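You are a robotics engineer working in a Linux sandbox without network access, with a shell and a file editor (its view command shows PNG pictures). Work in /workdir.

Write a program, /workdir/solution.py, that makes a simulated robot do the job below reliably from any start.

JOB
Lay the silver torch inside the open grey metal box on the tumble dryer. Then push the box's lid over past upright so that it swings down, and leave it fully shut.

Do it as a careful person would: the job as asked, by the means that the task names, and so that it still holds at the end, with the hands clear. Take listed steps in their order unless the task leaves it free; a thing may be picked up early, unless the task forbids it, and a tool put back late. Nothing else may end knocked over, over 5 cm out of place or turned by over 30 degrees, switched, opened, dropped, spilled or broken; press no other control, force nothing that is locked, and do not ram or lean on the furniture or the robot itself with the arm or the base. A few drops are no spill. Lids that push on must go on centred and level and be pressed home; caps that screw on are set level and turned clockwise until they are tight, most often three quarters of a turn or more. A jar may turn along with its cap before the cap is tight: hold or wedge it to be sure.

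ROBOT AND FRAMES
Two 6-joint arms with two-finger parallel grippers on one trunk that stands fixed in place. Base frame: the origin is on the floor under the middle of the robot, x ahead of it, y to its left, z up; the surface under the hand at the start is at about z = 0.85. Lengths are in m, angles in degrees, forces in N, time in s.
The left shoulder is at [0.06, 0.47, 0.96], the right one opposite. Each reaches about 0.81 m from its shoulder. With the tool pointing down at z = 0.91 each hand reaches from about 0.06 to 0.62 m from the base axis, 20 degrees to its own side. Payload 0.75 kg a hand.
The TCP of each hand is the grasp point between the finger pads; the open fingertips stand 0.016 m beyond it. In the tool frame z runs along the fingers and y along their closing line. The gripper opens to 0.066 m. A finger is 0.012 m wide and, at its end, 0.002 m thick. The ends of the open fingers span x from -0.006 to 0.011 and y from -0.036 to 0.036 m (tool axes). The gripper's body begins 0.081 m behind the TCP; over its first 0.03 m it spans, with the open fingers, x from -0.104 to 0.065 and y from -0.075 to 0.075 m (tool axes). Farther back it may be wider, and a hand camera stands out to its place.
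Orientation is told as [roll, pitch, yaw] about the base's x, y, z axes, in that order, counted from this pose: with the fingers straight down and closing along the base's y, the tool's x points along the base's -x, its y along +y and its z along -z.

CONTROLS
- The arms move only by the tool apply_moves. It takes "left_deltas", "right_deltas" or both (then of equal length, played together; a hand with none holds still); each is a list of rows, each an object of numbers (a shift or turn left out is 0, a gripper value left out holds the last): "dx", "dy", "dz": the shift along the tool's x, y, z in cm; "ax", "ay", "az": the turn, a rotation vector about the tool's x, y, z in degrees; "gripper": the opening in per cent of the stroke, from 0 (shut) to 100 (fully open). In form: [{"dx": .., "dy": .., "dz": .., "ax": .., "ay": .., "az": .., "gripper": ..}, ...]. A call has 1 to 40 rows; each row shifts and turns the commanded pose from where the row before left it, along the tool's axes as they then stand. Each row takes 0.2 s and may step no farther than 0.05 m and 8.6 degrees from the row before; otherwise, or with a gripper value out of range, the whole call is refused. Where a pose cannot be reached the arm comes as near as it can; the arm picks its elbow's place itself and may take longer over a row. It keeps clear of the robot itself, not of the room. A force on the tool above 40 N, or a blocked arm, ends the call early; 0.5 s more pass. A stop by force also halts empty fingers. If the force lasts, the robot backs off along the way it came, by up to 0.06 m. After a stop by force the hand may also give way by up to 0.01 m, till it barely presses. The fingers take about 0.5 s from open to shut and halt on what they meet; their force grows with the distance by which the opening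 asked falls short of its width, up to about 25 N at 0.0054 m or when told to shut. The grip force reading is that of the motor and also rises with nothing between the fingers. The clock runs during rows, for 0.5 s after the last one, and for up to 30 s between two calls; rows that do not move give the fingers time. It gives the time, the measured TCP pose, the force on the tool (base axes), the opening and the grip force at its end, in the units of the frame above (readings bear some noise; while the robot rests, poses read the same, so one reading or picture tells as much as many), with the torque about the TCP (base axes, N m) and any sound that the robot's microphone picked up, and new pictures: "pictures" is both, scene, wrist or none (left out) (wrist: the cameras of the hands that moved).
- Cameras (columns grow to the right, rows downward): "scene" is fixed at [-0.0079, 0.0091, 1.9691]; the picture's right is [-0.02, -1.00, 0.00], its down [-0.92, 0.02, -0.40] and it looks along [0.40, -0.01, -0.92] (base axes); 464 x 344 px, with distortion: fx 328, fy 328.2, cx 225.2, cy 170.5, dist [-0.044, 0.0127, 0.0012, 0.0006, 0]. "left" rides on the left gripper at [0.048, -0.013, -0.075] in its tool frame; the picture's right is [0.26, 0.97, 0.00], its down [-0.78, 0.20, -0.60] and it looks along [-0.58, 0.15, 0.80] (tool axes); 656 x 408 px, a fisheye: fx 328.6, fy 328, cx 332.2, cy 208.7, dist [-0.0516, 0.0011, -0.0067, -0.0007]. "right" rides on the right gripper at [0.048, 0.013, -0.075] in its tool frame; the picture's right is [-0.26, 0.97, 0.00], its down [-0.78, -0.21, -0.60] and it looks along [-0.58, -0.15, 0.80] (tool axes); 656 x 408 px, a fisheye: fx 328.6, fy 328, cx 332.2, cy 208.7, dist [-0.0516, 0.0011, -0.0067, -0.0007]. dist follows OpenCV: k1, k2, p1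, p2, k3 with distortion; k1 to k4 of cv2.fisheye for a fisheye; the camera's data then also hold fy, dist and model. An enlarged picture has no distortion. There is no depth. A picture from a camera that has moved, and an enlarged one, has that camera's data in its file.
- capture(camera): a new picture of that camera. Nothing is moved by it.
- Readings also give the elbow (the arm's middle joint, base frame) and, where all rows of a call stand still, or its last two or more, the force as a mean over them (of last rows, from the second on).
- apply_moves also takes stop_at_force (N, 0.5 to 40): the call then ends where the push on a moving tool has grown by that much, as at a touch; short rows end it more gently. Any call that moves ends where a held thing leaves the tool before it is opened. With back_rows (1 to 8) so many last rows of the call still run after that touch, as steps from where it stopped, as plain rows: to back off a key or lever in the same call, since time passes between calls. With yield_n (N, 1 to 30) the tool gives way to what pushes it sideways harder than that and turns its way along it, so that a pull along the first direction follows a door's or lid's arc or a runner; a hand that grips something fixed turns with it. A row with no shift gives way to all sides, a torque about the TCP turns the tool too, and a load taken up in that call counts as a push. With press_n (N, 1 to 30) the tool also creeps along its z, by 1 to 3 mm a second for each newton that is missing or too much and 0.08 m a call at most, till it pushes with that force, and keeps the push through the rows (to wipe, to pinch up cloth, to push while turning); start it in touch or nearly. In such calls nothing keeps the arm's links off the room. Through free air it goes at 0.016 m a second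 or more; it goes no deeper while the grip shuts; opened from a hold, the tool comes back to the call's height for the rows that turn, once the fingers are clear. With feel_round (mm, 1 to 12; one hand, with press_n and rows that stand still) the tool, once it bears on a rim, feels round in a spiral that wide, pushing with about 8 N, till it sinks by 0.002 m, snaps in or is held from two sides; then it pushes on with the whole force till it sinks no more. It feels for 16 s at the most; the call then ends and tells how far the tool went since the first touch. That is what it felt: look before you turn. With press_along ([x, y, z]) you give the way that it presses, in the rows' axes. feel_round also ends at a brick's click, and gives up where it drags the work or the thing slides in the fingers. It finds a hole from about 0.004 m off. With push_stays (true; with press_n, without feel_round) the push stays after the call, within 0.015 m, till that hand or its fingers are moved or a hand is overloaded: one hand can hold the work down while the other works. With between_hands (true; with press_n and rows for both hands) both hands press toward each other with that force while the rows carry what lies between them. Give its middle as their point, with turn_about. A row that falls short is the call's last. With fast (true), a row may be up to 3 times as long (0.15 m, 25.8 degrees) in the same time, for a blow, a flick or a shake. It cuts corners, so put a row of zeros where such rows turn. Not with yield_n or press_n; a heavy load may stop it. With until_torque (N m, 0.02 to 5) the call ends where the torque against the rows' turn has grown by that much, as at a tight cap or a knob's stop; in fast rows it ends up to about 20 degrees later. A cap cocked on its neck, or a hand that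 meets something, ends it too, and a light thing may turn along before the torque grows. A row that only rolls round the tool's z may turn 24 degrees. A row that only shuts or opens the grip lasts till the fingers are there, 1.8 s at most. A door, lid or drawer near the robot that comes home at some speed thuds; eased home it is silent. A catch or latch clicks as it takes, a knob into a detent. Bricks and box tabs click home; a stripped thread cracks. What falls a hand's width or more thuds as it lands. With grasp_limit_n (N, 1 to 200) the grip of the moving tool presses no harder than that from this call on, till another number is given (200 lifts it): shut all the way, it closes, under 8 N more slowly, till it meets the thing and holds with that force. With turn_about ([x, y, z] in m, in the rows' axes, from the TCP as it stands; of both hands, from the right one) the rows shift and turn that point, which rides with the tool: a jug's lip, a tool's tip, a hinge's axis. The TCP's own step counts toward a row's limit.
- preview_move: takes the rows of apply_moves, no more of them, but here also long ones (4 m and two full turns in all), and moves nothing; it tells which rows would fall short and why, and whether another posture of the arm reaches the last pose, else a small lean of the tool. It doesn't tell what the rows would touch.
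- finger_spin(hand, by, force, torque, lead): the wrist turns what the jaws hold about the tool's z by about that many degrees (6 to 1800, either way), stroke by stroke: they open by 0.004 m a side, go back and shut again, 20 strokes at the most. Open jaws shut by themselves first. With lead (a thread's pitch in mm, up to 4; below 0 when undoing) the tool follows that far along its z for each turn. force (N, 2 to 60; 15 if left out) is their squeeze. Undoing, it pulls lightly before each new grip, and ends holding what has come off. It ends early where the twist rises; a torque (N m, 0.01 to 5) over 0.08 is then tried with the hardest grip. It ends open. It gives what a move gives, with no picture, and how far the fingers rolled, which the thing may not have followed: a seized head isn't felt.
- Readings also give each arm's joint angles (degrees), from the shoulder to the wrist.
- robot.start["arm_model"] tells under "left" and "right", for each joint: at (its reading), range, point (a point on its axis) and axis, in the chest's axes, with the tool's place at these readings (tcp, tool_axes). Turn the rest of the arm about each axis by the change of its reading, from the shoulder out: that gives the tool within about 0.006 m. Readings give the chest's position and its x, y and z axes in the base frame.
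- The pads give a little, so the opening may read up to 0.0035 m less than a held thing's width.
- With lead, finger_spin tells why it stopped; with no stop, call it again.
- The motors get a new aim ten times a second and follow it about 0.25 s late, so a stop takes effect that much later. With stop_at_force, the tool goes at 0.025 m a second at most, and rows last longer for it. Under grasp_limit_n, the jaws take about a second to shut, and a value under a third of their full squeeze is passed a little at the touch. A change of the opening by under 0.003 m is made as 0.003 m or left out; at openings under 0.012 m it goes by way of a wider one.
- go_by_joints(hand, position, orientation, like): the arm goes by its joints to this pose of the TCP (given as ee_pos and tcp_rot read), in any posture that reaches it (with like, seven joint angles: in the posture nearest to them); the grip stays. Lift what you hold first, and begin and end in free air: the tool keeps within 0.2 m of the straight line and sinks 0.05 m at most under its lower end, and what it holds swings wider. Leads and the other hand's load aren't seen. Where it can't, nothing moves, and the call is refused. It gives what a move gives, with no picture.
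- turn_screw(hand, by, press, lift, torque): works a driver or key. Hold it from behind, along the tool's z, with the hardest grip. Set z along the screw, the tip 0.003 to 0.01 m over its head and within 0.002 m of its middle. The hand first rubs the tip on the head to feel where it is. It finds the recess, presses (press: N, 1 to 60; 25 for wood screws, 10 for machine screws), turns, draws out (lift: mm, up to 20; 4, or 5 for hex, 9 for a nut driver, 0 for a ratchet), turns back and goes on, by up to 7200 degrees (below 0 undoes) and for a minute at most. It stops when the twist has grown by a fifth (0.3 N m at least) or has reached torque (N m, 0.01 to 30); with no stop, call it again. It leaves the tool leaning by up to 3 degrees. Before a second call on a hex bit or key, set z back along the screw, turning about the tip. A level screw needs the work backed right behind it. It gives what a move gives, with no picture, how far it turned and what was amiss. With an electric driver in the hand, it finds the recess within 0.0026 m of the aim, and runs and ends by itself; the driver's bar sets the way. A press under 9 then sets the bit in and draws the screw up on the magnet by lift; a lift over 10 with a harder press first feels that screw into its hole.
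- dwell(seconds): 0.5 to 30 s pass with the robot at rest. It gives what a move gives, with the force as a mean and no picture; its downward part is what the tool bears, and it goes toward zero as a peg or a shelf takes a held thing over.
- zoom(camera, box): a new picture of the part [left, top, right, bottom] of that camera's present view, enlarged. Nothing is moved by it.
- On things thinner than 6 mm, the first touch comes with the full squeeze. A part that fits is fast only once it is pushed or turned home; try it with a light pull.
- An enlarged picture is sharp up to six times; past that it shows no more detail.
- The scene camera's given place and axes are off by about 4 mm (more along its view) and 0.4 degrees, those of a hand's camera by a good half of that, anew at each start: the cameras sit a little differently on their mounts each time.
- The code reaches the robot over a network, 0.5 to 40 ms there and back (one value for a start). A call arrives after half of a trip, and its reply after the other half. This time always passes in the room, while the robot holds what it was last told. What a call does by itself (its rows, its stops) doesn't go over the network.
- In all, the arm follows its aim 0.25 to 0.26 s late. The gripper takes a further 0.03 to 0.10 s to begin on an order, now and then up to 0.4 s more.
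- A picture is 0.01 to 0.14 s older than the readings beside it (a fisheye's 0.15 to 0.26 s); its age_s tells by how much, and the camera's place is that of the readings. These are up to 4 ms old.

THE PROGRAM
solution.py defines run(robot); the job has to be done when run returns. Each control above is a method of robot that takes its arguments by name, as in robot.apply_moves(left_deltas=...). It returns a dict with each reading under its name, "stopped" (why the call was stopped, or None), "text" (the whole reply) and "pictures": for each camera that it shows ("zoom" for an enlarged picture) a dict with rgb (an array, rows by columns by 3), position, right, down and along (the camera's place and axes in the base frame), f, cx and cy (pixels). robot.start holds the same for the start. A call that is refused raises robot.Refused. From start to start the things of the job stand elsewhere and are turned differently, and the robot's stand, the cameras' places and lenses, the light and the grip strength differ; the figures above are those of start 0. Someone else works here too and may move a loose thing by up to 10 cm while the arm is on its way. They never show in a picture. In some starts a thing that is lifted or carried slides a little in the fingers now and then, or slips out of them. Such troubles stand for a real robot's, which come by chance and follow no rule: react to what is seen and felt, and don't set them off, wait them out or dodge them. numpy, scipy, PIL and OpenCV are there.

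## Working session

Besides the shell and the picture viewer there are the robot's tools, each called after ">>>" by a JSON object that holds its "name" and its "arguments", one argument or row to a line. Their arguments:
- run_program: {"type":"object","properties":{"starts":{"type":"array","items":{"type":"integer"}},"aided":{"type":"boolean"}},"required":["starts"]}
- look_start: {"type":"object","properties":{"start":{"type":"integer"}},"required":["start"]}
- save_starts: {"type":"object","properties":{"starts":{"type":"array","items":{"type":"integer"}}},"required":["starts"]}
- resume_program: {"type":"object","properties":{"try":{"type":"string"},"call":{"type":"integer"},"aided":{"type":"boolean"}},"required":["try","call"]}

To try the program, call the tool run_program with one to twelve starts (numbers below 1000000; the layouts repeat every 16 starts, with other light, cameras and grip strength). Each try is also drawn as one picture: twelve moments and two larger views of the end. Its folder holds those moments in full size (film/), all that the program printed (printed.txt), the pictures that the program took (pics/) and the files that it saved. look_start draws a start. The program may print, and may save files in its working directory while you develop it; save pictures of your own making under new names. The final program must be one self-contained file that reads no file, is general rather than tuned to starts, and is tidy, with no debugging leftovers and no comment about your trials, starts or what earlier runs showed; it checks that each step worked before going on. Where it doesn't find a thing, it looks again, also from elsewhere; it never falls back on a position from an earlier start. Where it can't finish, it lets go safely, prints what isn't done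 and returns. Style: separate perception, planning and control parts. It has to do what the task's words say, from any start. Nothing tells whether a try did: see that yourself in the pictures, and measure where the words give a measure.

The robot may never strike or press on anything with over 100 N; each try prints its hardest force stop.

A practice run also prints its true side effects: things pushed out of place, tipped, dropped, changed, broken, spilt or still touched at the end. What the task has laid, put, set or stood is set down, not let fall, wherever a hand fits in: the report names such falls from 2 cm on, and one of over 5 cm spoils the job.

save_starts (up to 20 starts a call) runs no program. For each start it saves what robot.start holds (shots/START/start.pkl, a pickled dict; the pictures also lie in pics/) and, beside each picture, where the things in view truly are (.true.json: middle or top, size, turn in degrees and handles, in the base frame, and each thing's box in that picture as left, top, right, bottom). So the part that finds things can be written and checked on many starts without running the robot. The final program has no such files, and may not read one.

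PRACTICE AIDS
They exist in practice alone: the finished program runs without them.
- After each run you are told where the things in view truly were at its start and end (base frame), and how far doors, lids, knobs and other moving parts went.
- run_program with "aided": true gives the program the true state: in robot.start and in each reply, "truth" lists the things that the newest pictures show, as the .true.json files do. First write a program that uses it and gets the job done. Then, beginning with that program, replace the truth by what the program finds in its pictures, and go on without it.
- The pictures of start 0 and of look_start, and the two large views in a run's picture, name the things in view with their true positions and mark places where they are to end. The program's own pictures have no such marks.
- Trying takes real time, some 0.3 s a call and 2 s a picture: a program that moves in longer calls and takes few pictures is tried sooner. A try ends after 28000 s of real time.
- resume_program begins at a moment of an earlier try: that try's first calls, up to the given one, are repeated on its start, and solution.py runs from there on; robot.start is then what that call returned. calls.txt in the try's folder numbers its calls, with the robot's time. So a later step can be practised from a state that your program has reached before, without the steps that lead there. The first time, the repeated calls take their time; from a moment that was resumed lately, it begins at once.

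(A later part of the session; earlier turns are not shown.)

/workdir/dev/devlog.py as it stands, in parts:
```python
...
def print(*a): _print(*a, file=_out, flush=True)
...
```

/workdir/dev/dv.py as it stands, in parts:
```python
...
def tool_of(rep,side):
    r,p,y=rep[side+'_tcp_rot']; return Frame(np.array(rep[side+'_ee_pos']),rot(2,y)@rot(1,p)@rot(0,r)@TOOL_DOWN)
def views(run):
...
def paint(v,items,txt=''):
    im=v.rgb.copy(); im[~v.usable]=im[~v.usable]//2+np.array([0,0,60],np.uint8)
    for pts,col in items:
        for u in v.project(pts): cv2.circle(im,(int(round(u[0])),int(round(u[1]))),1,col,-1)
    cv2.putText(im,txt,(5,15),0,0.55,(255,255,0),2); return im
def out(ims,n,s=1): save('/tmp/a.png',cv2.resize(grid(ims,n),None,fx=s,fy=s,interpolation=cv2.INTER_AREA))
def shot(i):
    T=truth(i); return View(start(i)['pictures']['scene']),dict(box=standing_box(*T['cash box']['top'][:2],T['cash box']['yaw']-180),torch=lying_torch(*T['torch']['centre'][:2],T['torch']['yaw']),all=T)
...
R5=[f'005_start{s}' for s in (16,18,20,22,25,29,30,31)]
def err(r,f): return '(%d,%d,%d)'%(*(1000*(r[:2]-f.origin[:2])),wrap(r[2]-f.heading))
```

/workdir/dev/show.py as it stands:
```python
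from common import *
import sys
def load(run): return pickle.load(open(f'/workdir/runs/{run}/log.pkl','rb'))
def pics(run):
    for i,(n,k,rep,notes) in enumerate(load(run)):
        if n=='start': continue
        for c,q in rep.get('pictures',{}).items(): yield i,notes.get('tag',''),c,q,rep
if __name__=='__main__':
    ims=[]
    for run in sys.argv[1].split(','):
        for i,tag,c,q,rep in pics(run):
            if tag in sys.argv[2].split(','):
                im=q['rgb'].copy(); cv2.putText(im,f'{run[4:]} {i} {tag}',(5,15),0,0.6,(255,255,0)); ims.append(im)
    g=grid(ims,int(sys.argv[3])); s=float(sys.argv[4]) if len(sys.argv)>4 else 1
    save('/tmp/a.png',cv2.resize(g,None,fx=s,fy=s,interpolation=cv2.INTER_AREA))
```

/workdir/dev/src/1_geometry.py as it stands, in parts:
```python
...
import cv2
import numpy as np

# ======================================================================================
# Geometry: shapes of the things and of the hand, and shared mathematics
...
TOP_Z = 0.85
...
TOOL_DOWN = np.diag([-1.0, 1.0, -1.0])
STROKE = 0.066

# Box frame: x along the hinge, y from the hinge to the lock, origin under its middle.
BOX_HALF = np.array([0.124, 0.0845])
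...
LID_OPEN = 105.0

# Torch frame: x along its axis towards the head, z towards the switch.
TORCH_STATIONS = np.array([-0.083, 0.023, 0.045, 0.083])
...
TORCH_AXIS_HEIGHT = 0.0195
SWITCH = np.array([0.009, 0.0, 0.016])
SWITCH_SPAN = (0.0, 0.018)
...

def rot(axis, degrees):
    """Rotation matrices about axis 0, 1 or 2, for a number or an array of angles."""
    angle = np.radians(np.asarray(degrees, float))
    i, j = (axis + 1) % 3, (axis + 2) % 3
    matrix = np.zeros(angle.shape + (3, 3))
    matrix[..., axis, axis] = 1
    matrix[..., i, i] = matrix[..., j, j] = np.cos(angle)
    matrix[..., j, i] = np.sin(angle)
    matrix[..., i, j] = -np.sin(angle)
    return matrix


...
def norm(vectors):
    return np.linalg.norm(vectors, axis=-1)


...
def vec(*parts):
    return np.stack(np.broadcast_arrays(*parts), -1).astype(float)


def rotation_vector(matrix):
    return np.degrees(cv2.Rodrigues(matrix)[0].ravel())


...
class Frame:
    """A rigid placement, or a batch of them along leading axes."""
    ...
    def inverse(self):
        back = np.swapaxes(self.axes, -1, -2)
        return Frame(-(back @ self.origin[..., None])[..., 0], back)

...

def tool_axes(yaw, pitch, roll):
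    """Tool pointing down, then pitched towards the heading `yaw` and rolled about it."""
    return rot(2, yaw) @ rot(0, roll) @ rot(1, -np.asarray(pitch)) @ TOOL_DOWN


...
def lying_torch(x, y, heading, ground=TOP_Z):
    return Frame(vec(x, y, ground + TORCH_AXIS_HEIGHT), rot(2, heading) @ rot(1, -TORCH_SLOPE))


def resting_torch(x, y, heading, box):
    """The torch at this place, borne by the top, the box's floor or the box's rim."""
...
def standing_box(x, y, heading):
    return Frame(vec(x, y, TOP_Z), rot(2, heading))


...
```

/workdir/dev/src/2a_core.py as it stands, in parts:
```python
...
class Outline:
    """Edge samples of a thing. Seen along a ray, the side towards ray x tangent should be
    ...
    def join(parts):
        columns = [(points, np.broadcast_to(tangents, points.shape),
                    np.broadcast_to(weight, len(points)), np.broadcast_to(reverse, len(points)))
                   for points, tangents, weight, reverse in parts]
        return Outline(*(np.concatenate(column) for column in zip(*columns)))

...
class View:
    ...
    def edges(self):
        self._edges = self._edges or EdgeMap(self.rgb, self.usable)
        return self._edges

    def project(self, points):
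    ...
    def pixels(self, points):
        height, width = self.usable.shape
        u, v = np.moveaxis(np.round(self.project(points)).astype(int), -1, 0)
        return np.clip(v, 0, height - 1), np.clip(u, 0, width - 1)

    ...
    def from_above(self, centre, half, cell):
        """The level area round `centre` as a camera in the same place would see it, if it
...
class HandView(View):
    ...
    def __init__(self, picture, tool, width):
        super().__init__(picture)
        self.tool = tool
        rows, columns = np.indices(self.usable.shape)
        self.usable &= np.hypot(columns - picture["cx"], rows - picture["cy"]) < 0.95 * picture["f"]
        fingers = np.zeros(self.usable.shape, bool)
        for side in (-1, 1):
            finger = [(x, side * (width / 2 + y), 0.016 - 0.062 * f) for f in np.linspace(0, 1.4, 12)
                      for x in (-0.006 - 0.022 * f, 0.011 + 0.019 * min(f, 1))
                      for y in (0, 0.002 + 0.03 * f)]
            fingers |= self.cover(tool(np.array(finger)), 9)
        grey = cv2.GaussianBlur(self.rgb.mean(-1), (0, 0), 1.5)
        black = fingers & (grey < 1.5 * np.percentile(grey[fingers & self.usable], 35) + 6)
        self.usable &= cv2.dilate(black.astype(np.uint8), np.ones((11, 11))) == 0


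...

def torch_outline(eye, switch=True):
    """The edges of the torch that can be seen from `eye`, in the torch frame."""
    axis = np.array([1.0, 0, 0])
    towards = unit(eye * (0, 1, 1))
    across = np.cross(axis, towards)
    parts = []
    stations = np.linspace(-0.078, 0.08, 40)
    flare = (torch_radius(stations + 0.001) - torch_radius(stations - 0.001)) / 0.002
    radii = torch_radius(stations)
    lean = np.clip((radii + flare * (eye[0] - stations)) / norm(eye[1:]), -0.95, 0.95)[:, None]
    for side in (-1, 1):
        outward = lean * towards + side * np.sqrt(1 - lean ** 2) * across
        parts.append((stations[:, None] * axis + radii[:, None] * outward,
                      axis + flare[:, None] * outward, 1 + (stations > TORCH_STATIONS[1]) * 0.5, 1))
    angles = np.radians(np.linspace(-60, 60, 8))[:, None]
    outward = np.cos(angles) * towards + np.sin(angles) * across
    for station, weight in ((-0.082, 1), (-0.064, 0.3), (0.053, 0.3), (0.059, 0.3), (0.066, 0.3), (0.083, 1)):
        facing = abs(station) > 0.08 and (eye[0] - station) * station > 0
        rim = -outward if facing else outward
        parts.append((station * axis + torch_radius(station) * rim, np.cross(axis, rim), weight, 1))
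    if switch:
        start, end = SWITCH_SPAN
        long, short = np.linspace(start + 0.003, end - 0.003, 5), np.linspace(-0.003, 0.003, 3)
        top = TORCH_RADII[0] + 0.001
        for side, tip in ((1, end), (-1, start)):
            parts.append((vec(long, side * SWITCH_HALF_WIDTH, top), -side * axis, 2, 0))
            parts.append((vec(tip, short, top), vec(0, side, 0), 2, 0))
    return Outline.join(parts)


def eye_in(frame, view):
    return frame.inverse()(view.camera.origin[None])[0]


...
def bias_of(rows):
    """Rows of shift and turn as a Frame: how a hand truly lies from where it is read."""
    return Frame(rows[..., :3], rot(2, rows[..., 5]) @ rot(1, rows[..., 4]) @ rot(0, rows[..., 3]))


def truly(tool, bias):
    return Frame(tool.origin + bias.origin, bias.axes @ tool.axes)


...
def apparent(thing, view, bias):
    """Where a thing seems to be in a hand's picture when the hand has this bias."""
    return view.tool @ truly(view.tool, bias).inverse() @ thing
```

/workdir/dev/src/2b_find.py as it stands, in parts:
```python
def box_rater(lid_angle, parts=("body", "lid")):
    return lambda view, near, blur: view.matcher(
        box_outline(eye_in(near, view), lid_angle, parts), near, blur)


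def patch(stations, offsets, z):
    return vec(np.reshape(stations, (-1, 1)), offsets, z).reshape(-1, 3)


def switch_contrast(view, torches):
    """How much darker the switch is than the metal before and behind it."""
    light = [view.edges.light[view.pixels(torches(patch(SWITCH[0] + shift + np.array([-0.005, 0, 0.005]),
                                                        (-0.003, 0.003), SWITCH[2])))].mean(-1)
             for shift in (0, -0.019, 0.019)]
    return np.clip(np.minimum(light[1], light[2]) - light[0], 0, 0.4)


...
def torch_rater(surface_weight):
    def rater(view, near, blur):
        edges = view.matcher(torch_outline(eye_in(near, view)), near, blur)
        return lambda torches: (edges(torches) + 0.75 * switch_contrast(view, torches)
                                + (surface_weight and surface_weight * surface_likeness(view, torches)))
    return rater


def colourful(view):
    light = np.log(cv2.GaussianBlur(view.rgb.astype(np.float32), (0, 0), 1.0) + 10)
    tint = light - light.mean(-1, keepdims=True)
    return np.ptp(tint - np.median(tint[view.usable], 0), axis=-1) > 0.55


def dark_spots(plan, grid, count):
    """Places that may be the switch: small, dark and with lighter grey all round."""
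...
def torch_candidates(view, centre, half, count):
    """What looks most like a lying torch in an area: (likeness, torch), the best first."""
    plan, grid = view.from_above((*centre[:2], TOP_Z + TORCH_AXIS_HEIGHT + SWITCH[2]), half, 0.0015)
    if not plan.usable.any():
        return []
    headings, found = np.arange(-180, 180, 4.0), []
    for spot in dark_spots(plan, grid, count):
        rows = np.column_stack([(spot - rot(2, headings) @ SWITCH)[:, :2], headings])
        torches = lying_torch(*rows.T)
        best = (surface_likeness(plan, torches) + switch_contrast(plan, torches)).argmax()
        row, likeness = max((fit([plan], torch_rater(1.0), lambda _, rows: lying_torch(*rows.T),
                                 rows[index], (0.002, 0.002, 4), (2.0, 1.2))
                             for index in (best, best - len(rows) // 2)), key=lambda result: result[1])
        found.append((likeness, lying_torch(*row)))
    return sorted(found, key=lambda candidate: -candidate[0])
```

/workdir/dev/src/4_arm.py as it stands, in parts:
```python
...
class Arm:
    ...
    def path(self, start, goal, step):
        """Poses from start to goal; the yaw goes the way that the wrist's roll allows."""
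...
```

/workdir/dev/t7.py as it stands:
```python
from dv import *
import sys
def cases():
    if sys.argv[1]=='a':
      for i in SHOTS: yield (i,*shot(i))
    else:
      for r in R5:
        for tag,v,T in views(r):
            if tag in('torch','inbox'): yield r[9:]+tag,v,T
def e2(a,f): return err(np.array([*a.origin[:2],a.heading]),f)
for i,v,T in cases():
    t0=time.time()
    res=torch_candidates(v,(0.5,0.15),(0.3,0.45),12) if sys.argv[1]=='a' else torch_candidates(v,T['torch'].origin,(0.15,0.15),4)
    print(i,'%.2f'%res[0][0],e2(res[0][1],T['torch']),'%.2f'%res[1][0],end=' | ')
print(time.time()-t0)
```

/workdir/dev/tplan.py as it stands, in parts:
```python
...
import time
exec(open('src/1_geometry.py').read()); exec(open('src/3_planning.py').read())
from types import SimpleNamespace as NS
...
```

View /tmp/a.png

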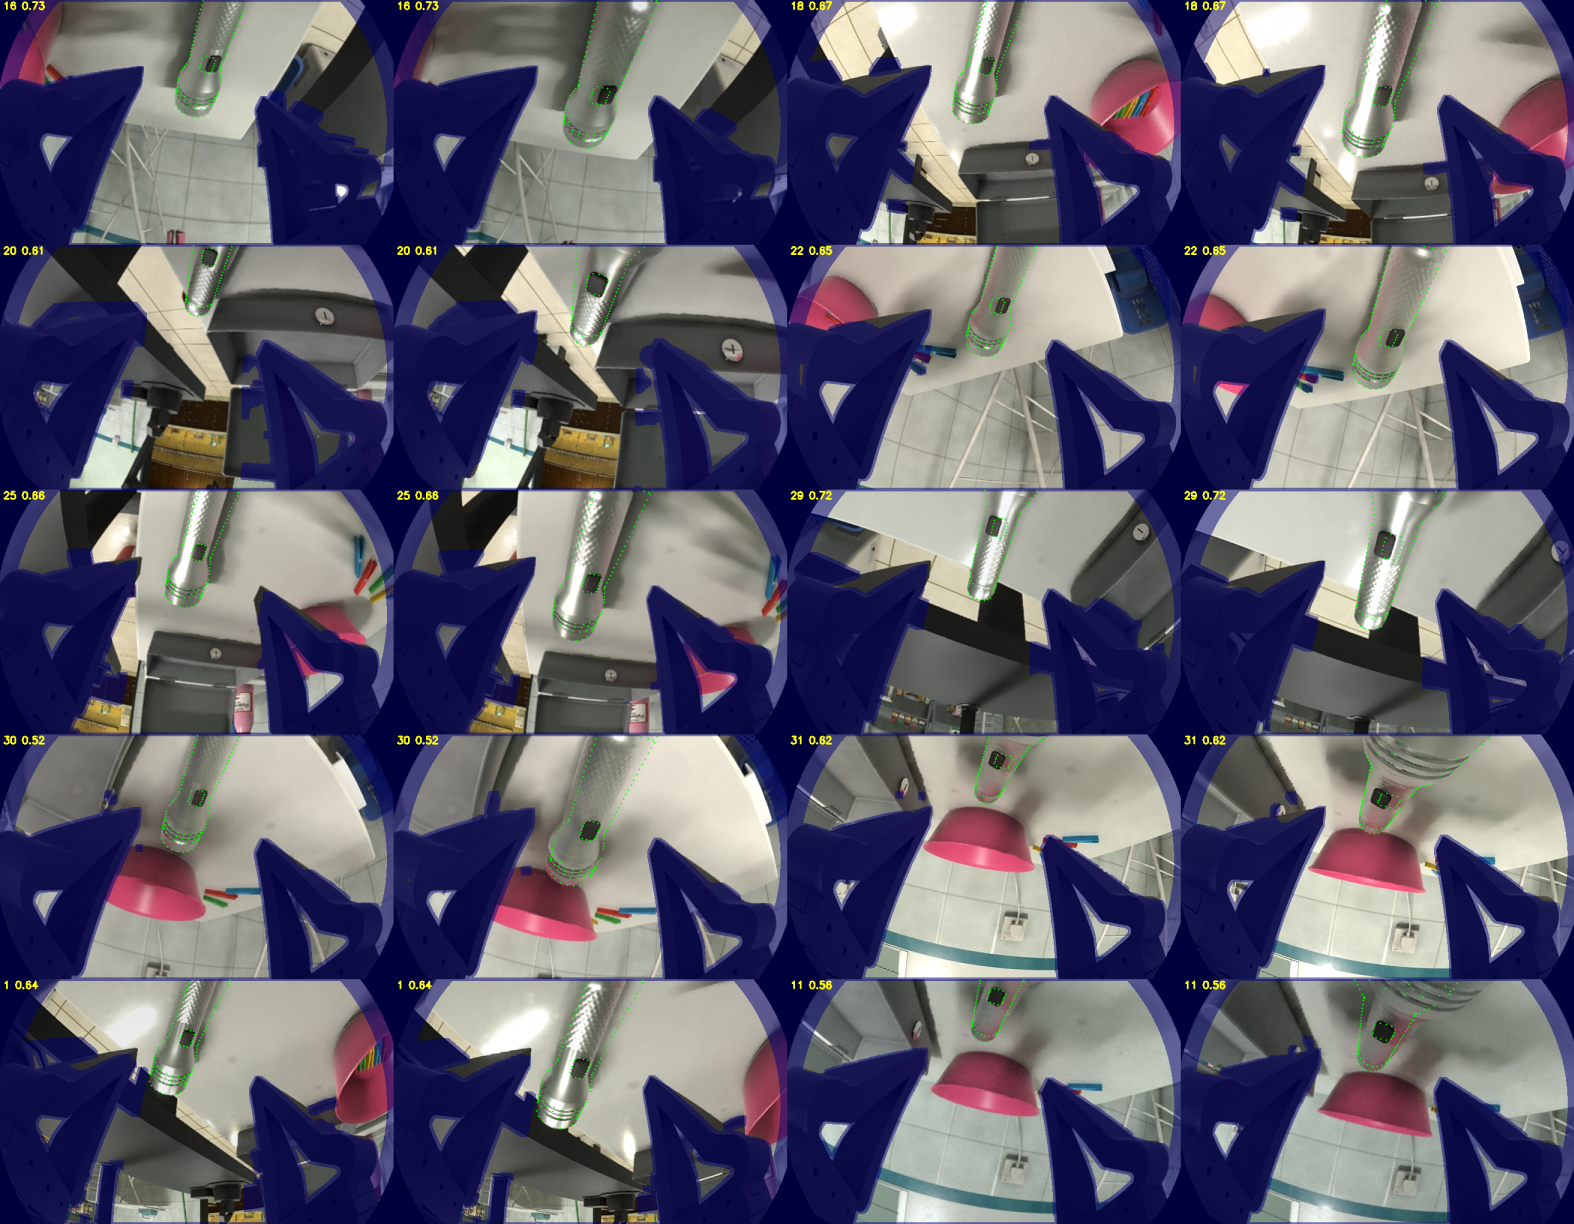

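```bash
cd /workdir/dev && cat > t13.py <<'EOF'
from dv import *
import sys
SP=(.008,.008,.008,3,3,3,15)
def fb(r): return '[%d %d %d|%.1f %.1f %.1f|%d]'%(*(1000*r[:3]),*r[3:])
def rolled(t,a): return t@Frame(np.zeros(3),rot(0,a))
ims=[]
for r in R5+['004_start1','004_start11']:
    V={tag:(v,T) for tag,v,T in views(r)}
    print(r[9:],end=' ')
    for tag in ('torch','inbox'):
        if tag not in V: continue
        v,T=V[tag]; t=torch_candidates(v,T['torch'].origin,(0.15,0.15),4)[0][1]
        row,m=fit([v],torch_rater(0),lambda _,r:rolled(lying_torch(*r.T[:3]),r.T[3]),[*t.origin[:2],t.heading,0],(.003,.003,3,15),(2,1))
        print(tag,err(row,T['torch']),'%d %.2f'%(row[3],m),end=' ')
    if 'look' in V:
      t=V['look'][1]['torch']; t=lying_torch(*t.origin[:2],t.heading)
      for tags in (['look'],['pre'],['look','pre']):
        row,m=fit([V[t][0] for t in tags],torch_rater(0),lambda v,r:apparent(rolled(t,r[...,6]),v,bias_of(r)),np.zeros(7),SP,(12,6,3,2),0.003)
        print(fb(row),'%.2f'%m,end=' ')
      for tg in tags:
        v=V[tg][0]; f=apparent(rolled(t,row[6]),v,bias_of(row)); ims.append(paint(v,[(f(torch_outline(eye_in(f,v)).points),(0,255,0))],r[9:]+' %.2f'%m)[:330,130:530])
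      g,Tg=V['grip']; tool=truly(g.tool,bias_of(row)); print('lat',np.round(1000*(tool.inverse()(Tg['torch'].origin[None])[0][1])),end='')
    print()
out(ims,4,0.9)
EOF
time python t13.py
```

```text
16 torch (0,-5,0) -18 0.77 inbox (1,-6,0) -18 0.77 [6 -2 10|1.7 -0.2 -2.1|-18] 0.83 [5 -2 8|2.1 -0.2 -2.3|-17] 0.84 [6 -2 8|2.3 0.1 -2.2|-17] 0.83 lat 3.0
18 torch (-1,3,1) -16 0.68 inbox (-1,9,0) 5 0.54 [-3 -1 4|3.4 -0.5 0.7|-5] 0.69 [-5 0 7|4.9 -1.2 -0.3|-8] 0.72 [-8 0 3|2.4 -3.7 0.3|-4] 0.70 lat 7.0
20 torch (4,22,-174) 21 0.53 inbox (-1,9,0) -18 0.72 [2 7 9|-2.8 3.2 -0.6|-20] 0.80 [1 6 10|-2.3 2.6 -0.5|-19] 0.76 [2 7 10|-2.1 3.1 -0.5|-19] 0.77 lat 2.0
22 torch (0,-5,0) -19 0.76 inbox (0,2,1) 0 0.70 [0 -8 5|-0.9 -0.4 -1.3|-16] 0.78 [0 -8 3|-0.1 -0.1 -1.0|-15] 0.80 [-1 -5 3|-2.0 -1.7 -1.4|-17] 0.78 lat 2.0
25 torch (4,2,0) -7 0.70 inbox (2,5,0) -11 0.67 [1 2 4|1.2 -0.7 -2.1|-17] 0.81 [0 1 4|1.8 -0.9 -2.2|-16] 0.80 [-1 2 4|1.2 -2.4 -2.2|-15] 0.80 lat 1.0
29 torch (2,-13,0) -20 0.69 inbox (3,-10,0) -18 0.62 [5 3 7|1.8 -1.2 -2.4|-17] 0.85 [4 4 4|1.1 -0.1 -2.7|-18] 0.85 [4 4 5|0.6 -0.8 -2.6|-18] 0.84 lat 3.0
30 torch (-11,-5,-1) -11 0.59 inbox (-11,-6,1) -20 0.73 [-2 1 2|-1.3 5.1 2.3|-14] 0.72 [-3 5 -2|0.1 3.5 0.9|-20] 0.70 [-4 8 -2|-4.5 2.5 1.6|-20] 0.71 lat -2.0
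31 torch (0,1,0) -18 0.69 inbox (0,1,0) -17 0.77 [-9 0 0|-1.5 0.2 -0.5|-17] 0.77 [-7 0 -1|-0.7 0.6 -0.4|-18] 0.74 [-8 0 0|-1.4 0.5 -0.5|-17] 0.75 lat 3.0
1 torch (-3,-6,0) -17 0.79 inbox (-6,-5,0) -15 0.59 [4 -6 8|-1.6 -2.4 2.6|-18] 0.81 [5 -6 7|-0.7 -1.6 2.7|-20] 0.82 [4 -4 6|-3.1 -2.3 2.8|-17] 0.81 lat -4.0
11 torch (-2,-2,0) -18 0.74 inbox (-7,-8,11) 4 0.60 [-2 0 1|-0.9 -1.2 1.3|-18] 0.79 [-3 0 2|-1.2 -0.4 1.8|-18] 0.70 [-2 1 2|-2.2 -0.6 1.6|-17] 0.73 lat -2.0
real	1m42.813s
user	1m40.114s
sys	0m2.825s
```

```bash
cd /workdir/dev && python - <<'EOF'
s=open('src/1_geometry.py').read()
a=s.index('SWITCH = np.array'); b=s.index('def rot(')
s=s[:a]+'''SWITCH_HALF = (0.009, 0.0055)
SWITCH_CENTRE = np.array([0.009, 0.0, 0.016])
SWITCH_ROLL = -18.0     # a torch at rest has its switch this far round from the top


'''+s[b:]
s=s.replace("# Torch frame: x along its axis towards the head, z towards the switch.","# Torch frame: x along its axis towards the head, z up, origin in its middle.")
s=s.replace('''def tool_axes(''','''SWITCH = Frame(rot(0, SWITCH_ROLL) @ SWITCH_CENTRE, rot(0, SWITCH_ROLL))


def tool_axes(''')
open('src/1_geometry.py','w').write(s)
s=open('src/2a_core.py').read()
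a=s.index('    if switch:\n'); b=s.index('    return Outline.join(parts)')
s=s[:a]+'''    for side in (-1, 1):
        long = vec(np.linspace(-0.006, 0.006, 5), side * SWITCH_HALF[1], 0)
        short = vec(side * SWITCH_HALF[0], np.linspace(-0.003, 0.003, 3), 0)
        parts += [(SWITCH(long), -side * axis, 2, 0), (SWITCH(short), side * SWITCH.axes[:, 1], 2, 0)]
'''+s[b:]
s=s.replace('def torch_outline(eye, switch=True):','def torch_outline(eye):')
open('src/2a_core.py','w').write(s)
s=open('src/2b_find.py').read()
a=s.index('    light = [view.edges'); b=s.index('    return np.clip(np.minimum(light[1]')
s=s[:a]+'''    spots = [SWITCH(patch(shift + np.array([-0.005, 0, 0.005]), (-0.003, 0.003), 0))
             for shift in (0, -0.019, 0.019)]
    light = [view.edges.light[view.pixels(torches(spot))].mean(-1) for spot in spots]
'''+s[b:]
s=s.replace('SWITCH[2]','SWITCH.origin[2]').replace('@ SWITCH)','@ SWITCH.origin)')
open('src/2b_find.py','w').write(s)
EOF
(python t7.py a > /tmp/o1 2>&1 & python t7.py b > /tmp/o2 2>&1; wait; cat /tmp/o1 /tmp/o2)
cat > /tmp/e.py <<'EOF'
import sys; sys.path.insert(0,'/workdir/dev')
from dv import *
for r in R5:
    L=load(r); aim=tool_of(L[0][2],'left'); line=r[9:]
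    for n,k,rep,notes in L[1:]:
        if n=='apply_moves' and 'left_deltas' in k:
            for row in k['left_deltas']:
                g=lambda *ks: np.array([row.get(x,0.) for x in ks],float)
                aim=aim@Frame(g('dx','dy','dz')/100,cv2.Rodrigues(np.radians(g('ax','ay','az')))[0])
            p=tool_of(rep,'left')
            if rep['stopped'] or 'out of reach' in rep['text']: aim=p; line+=' STOP'+str(np.round(rep['left_force']))
        if notes.get('tag') in('cal2','look','pre','grip','lift','hover','open'): line+=' %s %d,%d,%d/%.0f'%(notes['tag'],*(1000*(p.origin-aim.origin)),norm(rotation_vector(p.axes@aim.axes.T)))
    print(line)
EOF
python /tmp/e.py
```

```text
0 1.04 (-2,0,1) 0.48 | 1 1.21 (-3,-7,0) 0.61 | 2 1.28 (10,-5,0) 0.56 | 3 1.13 (4,0,0) 0.61 | 4 0.85 (0,22,179) 0.69 | 5 0.97 (-5,-5,-5) 0.89 | 6 1.26 (-1,0,0) 0.59 | 7 1.17 (-13,5,0) 0.81 | 8 0.93 (-6,-6,-5) 0.79 | 9 1.34 (-2,7,0) 0.58 | 10 0.95 (-1,-2,-6) 0.38 | 11 1.06 (-4,-4,0) 0.54 | 12 1.06 (-10,-1,-1) 0.56 | 13 1.07 (-2,-13,4) 0.49 | 14 1.12 (2,-5,2) 0.55 | 15 1.22 (-13,7,0) 0.46 | 100 0.83 (-1,14,-179) 0.66 | 101 1.08 (8,-1,0) 0.93 | 102 1.16 (7,-1,1) 0.77 | 103 1.14 (4,1,0) 0.75 | 104 0.88 (7,3,-1) 0.77 | 105 1.21 (2,-3,0) 0.76 | 106 1.03 (1,-13,1) 0.43 | 107 0.98 (4,-8,0) 0.59 | 108 1.17 (-4,8,2) 0.66 | 109 1.08 (3,3,4) 1.01 | 110 1.12 (-7,0,0) 0.50 | 111 1.06 (-5,-4,0) 0.70 | 112 1.15 (9,0,0) 0.90 | 113 1.33 (-3,5,1) 0.82 | 114 1.29 (-4,7,1) 0.92 | 115 1.14 (-8,4,0) 0.53 | 116 0.88 (-4,21,-179) 0.64 | 117 1.13 (-1,-5,0) 0.51 | 118 1.17 (3,-1,1) 0.62 | 119 1.30 (-5,-4,1) 0.63 | 120 0.87 (3,0,-1) 0.58 | 121 1.21 (6,2,0) 0.72 | 122 0.95 (-13,-6,-3) 0.63 | 123 0.87 (-10,-9,-174) 0.87 | 124 1.10 (10,-10,-1) 0.82 | 125 1.10 (-2,-10,2) 0.58 | 126 1.08 (-8,-5,2) 0.58 | 127 1.07 (0,4,0)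 0.64 | 128 0.65 (-109,-280,-175) 0.58 | 129 1.34 (-8,11,0) 0.63 | 130 1.32 (0,-1,1) 0.52 | 131 1.18 (4,1,0) 0.55 | 132 0.91 (0,20,179) 0.59 | 133 1.23 (-1,-4,0) 0.74 | 134 1.21 (2,-1,0) 0.87 | 135 1.22 (0,1,0) 0.93 | 136 1.02 (-82,-183,-140) 0.97 | 137 1.29 (-7,-3,0) 0.72 | 138 1.04 (-12,7,0) 0.53 | 139 1.00 (9,5,0) 0.57 | 9.106337308883667
16torch 1.12 (-9,9,-177) 0.33 | 16inbox 1.10 (1,-5,0) 0.52 | 18torch 1.35 (-2,2,2) 0.47 | 18inbox 1.08 (-1,5,0) 0.30 | 20torch 0.99 (-3,9,0) 0.84 | 20inbox 1.11 (-1,9,0) 0.54 | 22torch 1.49 (0,-5,0) 1.03 | 22inbox 1.12 (0,-2,0) 0.94 | 25torch 1.44 (0,2,0) 0.59 | 25inbox 1.19 (2,4,1) 0.66 | 29torch 1.22 (5,-15,1) 0.91 | 29inbox 1.13 (2,-11,0) 0.86 | 30torch 1.32 (-9,-3,0) 0.52 | 30inbox 0.83 (-4,8,1) 0.83 | 31torch 1.34 (0,1,0) 0.97 | 31inbox 1.16 (0,0,0) 0.54 | 3.1850767135620117
16 cal2 0,2,-3/1 look 1,0,-16/2 pre 1,2,-8/1 grip 2,0,1/0 lift 0,1,-20/3 hover 0,0,-5/1 open 2,0,-1/0 STOP[-16.  29.  -8.]
18 cal2 -1,0,-3/1 look 2,2,3/1 pre 1,1,4/1 grip 1,1,3/1 lift 0,0,-19/3 hover 0,1,-8/1 open 0,0,-2/1
20 cal2 -1,1,-4/1 look 1,1,1/1 pre 2,1,3/1 grip 3,1,1/1 lift 0,2,-25/3 hover 1,2,-5/1 open 3,-1,13/1 STOP[-18.  27.  -4.]
22 cal2 -1,0,-3/1 look 0,-1,2/0 pre 1,-1,3/0 grip 1,-1,1/0 lift -1,0,-19/2 hover 0,1,-6/1 open 0,0,-3/1
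25 cal2 0,0,-5/1 look 1,0,1/1 pre 2,0,2/1 grip 1,0,1/0 lift 0,1,-13/2 hover 0,0,-5/1 open 1,0,0/1
29 cal2 -1,3,-3/1 look 1,1,0/1 pre 1,0,4/1 grip 2,0,3/1 lift 0,2,-20/3 hover 1,1,-2/1 open 1,0,-1/0
30 cal2 -2,0,-3/1 look 0,-1,2/0 pre 0,-2,3/0 grip 0,-1,3/0 lift 0,0,-27/3 hover 0,1,-4/1 open 0,-2,2/1
31 cal2 -1,2,-5/1 look 0,-1,3/0 pre 0,0,3/0 grip 0,1,-1/1 lift 0,2,-26/3 hover 0,0,-10/1 open 2,0,-1/1
```

```bash
cd /workdir/dev && cat > t14.py <<'EOF'
from dv import *
ims=[]
for r,tg in (('005_start16','torch'),('005_start30','inbox'),('005_start20','torch')):
    for tag,v,T in views(r):
        if tag==tg:
            plan,grid_=v.from_above((*T['torch'].origin[:2],0.885),(0.15,0.15),0.0015)
            sp=dark_spots(plan,grid_,4); c=torch_candidates(v,T['torch'].origin,(0.15,0.15),4)
            im=cv2.resize(plan.rgb,None,fx=2.5,fy=2.5)
            for j,p in enumerate(sp):
                u=plan.project(p)*2.5; cv2.putText(im,str(j),(int(u[0]),int(u[1])),0,0.5,(255,0,0),1)
            for u in plan.project(c[0][1](torch_outline(eye_in(c[0][1],plan)).points))*2.5: cv2.circle(im,(int(u[0]),int(u[1])),1,(0,255,0),-1)
            ims.append(im); print([round(x[0],2) for x in c])
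out(ims,3)
EOF
python t14.py
```

```text
[1.12, 0.33, 0.29, 0.16]
[0.83, 0.83, 0.27, 0.24]
[0.99, 0.84, 0.5, 0.21]
```

View /tmp/a.png

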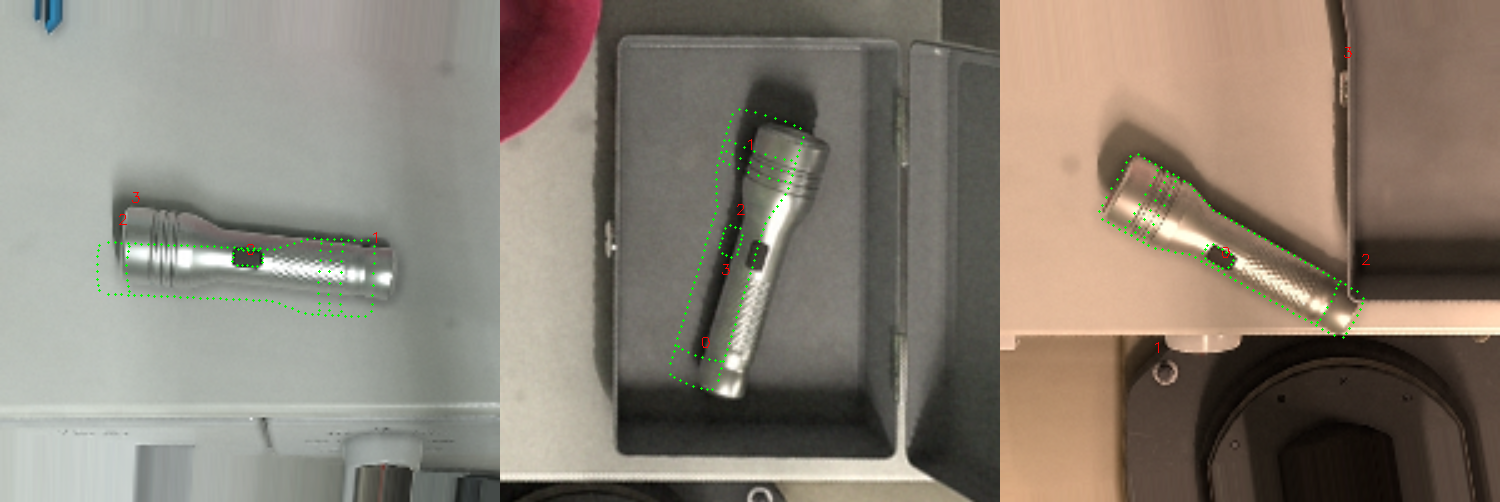

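```bash
cd /workdir/dev && python - <<'EOF'
s=open('src/2b_find.py').read()
a=s.index('        row, likeness = max(('); 
s=s[:a]+'''        for start in rows[[best, best - len(rows) // 2]]:
            row, likeness = fit([plan], torch_rater(1.0), lambda _, rows: lying_torch(*rows.T),
                                start, (0.002, 0.002, 4), (1.5,))
            found.append((likeness, row))
    return sorted(found, key=lambda candidate: -candidate[0])


def fit_torch(view, row, box):
    """The torch near x, y and heading `row`, at the height that the box gives it there."""
    for blurs in ((2.5,), (2.0, 1.0)):
        rest = resting_torch(*row, box)
        lift = lying_torch(*row).inverse() @ rest
        row, match = fit([view], torch_rater(0), lambda _, rows: lying_torch(*rows.T) @ lift,
                         row, (0.004, 0.004, 3), blurs)
    return match, resting_torch(*row, box)


def fit_box(view, row, spread):
    row, match = fit([view], box_rater(LID_OPEN), lambda _, rows: standing_box(*rows.T),
                     row, (spread, spread, 2), (2.0, 1.2))
    return match, row


def find_clutter(view, centre, half):
    """Upright cylinders (x, y, radius, height) that cover the coloured things in an area."""
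    cell = 0.003
    plan, grid = view.from_above((*centre[:2], TOP_Z + CLUTTER_HEIGHTS[1]), half, cell)
    lit = plan.rgb.max(-1) > 0.45 * np.percentile(plan.rgb.max(-1), 75)
    blobs = binary_fill_holes(colourful(plan) & plan.usable).astype(np.uint8)
    eye, found = view.camera.origin, []
    for _ in range(60):
        inward = cv2.distanceTransform(blobs, cv2.DIST_L2, 5) * cell
        at = np.unravel_index(inward.argmax(), inward.shape)
        if inward[at] < 0.005:
            break
        disc = norm(grid - grid[at]) < 1.1 * inward[at] + 0.006
        blobs[disc] = 0
        if lit[disc].mean() > 0.5:
            height = CLUTTER_HEIGHTS[int(inward[at] > 0.035)]
            place = eye + (grid[at] - eye) * (eye[2] - TOP_Z - height) / (eye[2] - grid[at][2])
            found.append((*place[:2], inward[at], height))
    return found


'''
s=s.replace("(likeness, torch), the best first","(likeness, x, y and heading), best first")
open('src/2b_find.py','w').write(s)
s=open('src/1_geometry.py').read()
s=s.replace('import numpy as np\n','import numpy as np\nfrom scipy.ndimage import binary_fill_holes\n')
s=s.replace('STROKE = 0.066\n','STROKE = 0.066\nCLUTTER_HEIGHTS = (0.012, 0.075)    # of small things such as pegs, and of their basket\n')
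open('src/1_geometry.py','w').write(s)
EOF
cat > t15.py <<'EOF'
from dv import *
def e2(a,f): return err(np.array([*a.origin[:2],a.heading]),f)
for r in R5+['004_start1','004_start11']:
    for tag,v,T in views(r):
        if tag in('torch','inbox'):
            t0=time.time()
            c=torch_candidates(v,T['torch'].origin,(0.13,0.13),8)[:4]
            res=sorted([(*fit_torch(v,row,T['box']),l) for l,row in c],key=lambda x:-x[0])
            print(r[9:],tag,' '.join('%.2f/%.2f'%(m,l)+e2(t,T['torch']) for m,t,l in res[:3]),'%.1f'%(time.time()-t0))
        if tag in('shut','inbox'):
            b=T['box']
            print('      lid',tag,*['%d:%.2f'%(a,fit([v],box_rater(a,('lid',)),lambda _,r:standing_box(*r.T),[*b.origin[:2],b.heading],(.006,.006,.5),(1.5,))[1]) for a in (0,105)])
EOF
cat > t16.py <<'EOF'
from dv import *
ims=[]
for i in list(range(16))+list(range(100,108)):
    v,T=shot(i); C=find_clutter(v,T['torch'].origin,(0.32,0.32)); a=np.linspace(0,6.28,40)
    im=v.rgb.copy()
    for x,y,r,h in C: cv2.polylines(im,[np.round(v.project(vec(x+r*np.cos(a),y+r*np.sin(a),0.85+h))).astype(np.int32)],True,(0,255,0) if h>0.05 else (255,255,0),1)
    u=v.project(T['torch'].origin).astype(int); im=cv2.getRectSubPix(im,(260,260),(float(u[0]),float(u[1]))); ims.append(im)
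    pb=T['all'].get('peg basket'); big=[c for c in C if c[3]>0.05]
    print(i,len(C),[(int(1000*(c[0]-pb['top'][0])),int(1000*(c[1]-pb['top'][1])),int(1000*c[2])) for c in big] if 'top' in pb else pb,end='; ')
out(ims,6)
EOF
(python t15.py > /tmp/o1 2>&1 & python t16.py > /tmp/o2 2>&1; wait; cat /tmp/o1 /tmp/o2)
```

```text
16 torch 0.77/1.18(0,-5,0) 0.77/0.98(0,-5,0) 0.49/0.91(-7,11,-179) 3.6
16 inbox 0.76/0.70(0,-5,0) 0.76/1.06(0,-5,0) 0.50/0.96(17,-3,-170) 3.4
      lid inbox 0:0.43 105:0.37
      lid shut 0:0.44 105:0.16
18 torch 0.68/1.38(-2,3,1) 0.54/0.94(1,-15,178) 0.40/0.90(21,-9,-155) 3.2
18 inbox 0.51/1.09(-2,2,2) 0.46/0.91(14,12,178) 0.40/0.58(-108,-89,86) 3.1
      lid inbox 0:0.45 105:0.37
      lid shut 0:0.44 105:0.24
20 torch 0.69/0.95(-3,8,0) 0.50/0.82(112,-64,-59) 0.48/0.90(-4,27,-175) 3.4
20 inbox 0.70/1.11(0,9,0) 0.46/0.67(19,21,163) 0.46/0.67(19,21,163) 3.6
      lid inbox 0:0.44 105:0.41
      lid shut 0:0.35 105:0.15
22 torch 0.75/1.05(0,-5,0) 0.75/1.49(0,-5,0) 0.75/1.42(0,-5,0) 4.0
22 inbox 0.69/1.12(-1,-2,0) 0.51/0.96(16,1,177) 0.51/0.95(16,1,177) 3.0
      lid inbox 0:0.52 105:0.43
      lid shut 0:0.42 105:0.20
25 torch 0.68/1.47(1,3,0) 0.52/0.84(11,-12,-179) 0.52/0.98(12,-12,-178) 2.8
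25 inbox 0.65/1.18(0,4,0) 0.51/1.10(19,5,176) 0.42/0.64(93,-29,167) 2.8
      lid inbox 0:0.38 105:0.35
      lid shut 0:0.46 105:0.24
29 torch 0.69/1.23(2,-13,0) 0.69/1.20(2,-13,0) 0.69/1.23(2,-13,0) 3.3
29 inbox 0.61/1.13(4,-10,0) 0.49/1.06(-11,-20,-176) 0.42/0.87(-27,3,-173) 2.8
      lid inbox 0:0.37 105:0.39
      lid shut 0:0.42 105:0.16
30 torch 0.58/1.35(-11,-7,3) 0.57/1.05(-11,-7,3) 0.50/1.20(1,7,-178) 3.1
30 inbox 0.72/0.94(-10,-5,1) 0.72/0.81(-10,-5,1) 0.72/0.81(-10,-5,1) 3.1
      lid inbox 0:0.42 105:0.36
      lid shut 0:0.50 105:0.20
31 torch 0.68/1.36(0,1,0) 0.68/1.36(0,1,0) 0.50/1.13(-16,-7,-177) 2.8
31 inbox 0.76/1.16(1,1,0) 0.49/0.85(-16,0,-175) 0.44/0.63(15,16,160) 2.9
      lid inbox 0:0.44 105:0.40
      lid shut 0:0.49 105:0.20
1 torch 0.78/1.42(-3,-6,0) 0.53/0.97(-9,-24,-179) 0.43/0.94(22,-6,26) 2.7
1 inbox 0.58/1.11(-5,-5,0) 0.53/0.98(11,3,178) 0.44/0.62(-93,69,-171) 2.6
      lid inbox 0:0.38 105:0.33
      lid shut 0:0.41 105:0.13
11 torch 0.74/1.24(-2,-2,0) 0.74/1.19(-2,-2,0) 0.53/0.99(-19,-11,-176) 3.9
11 inbox 0.65/0.57(-3,-4,0) 0.46/0.44(-103,14,91) 0.37/0.42(-9,102,70) 3.9
      lid inbox 0:0.36 105:0.37
      lid shut 0:0.29 105:0.14
Traceback (most recent call last):
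  File "/workdir/dev/t16.py", line 9, in <module>
    print(i,len(C),[(int(1000*(c[0]-pb['top'][0])),int(1000*(c[1]-pb['top'][1])),int(1000*c[2])) for c in big] if 'top' in pb else pb,end='; ')
                                                                                                                  ^^^^^^^^^^^
TypeError: argument of type 'NoneType' is not iterable
```

View /tmp/a.png

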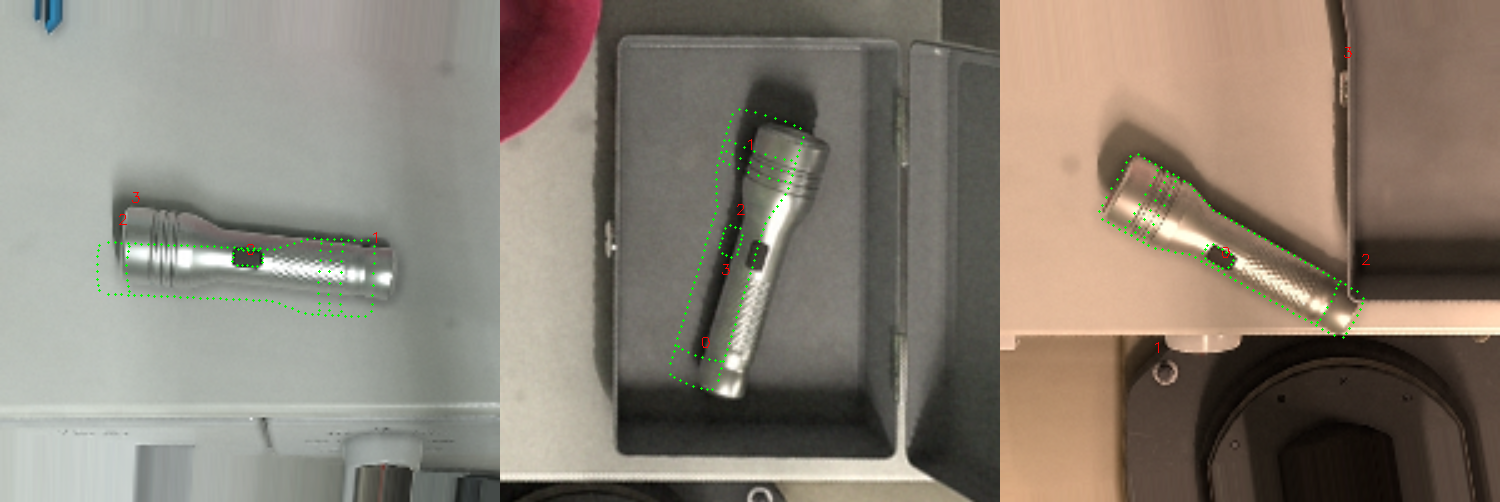

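```bash
cd /workdir/dev && sed -i "s/^    pb=T.*/    big=[c for c in C if c[3]>0.05]; b=T['box'].origin/; s/^    print(i,len(C).*/    print(i,len(C),[(int(1000*(c[0]-b[0])),int(1000*(c[1]-b[1])),int(1000*c[2])) for c in big],end='; ')/" t16.py && python t16.py
```

```text
0 4 [(153, 193, 90)]; 1 3 [(149, 180, 95)]; 2 5 [(167, 182, 95)]; 3 5 [(158, 188, 95), (-153, 494, 60)]; 4 12 [(136, 197, 78)]; 5 6 [(148, 184, 92)]; 6 3 [(154, 186, 96)]; 7 6 [(140, 192, 95), (-165, 495, 60)]; 8 6 [(133, 179, 80)]; 9 5 [(138, 198, 81)]; 10 11 [(141, 192, 81)]; 11 9 [(132, 177, 78)]; 12 3 [(149, 183, 95)]; 13 4 [(141, 177, 84)]; 14 4 [(160, 188, 96)]; 15 3 [(140, 194, 94)]; 100 9 [(136, 185, 78)]; 101 7 [(154, 190, 87)]; 102 2 [(157, 189, 91)]; 103 6 [(149, 189, 90)]; 104 12 [(139, 194, 75)]; 105 5 [(138, 186, 80)]; 106 5 [(138, 174, 82)]; 107 2 [(150, 180, 87)]; 
```

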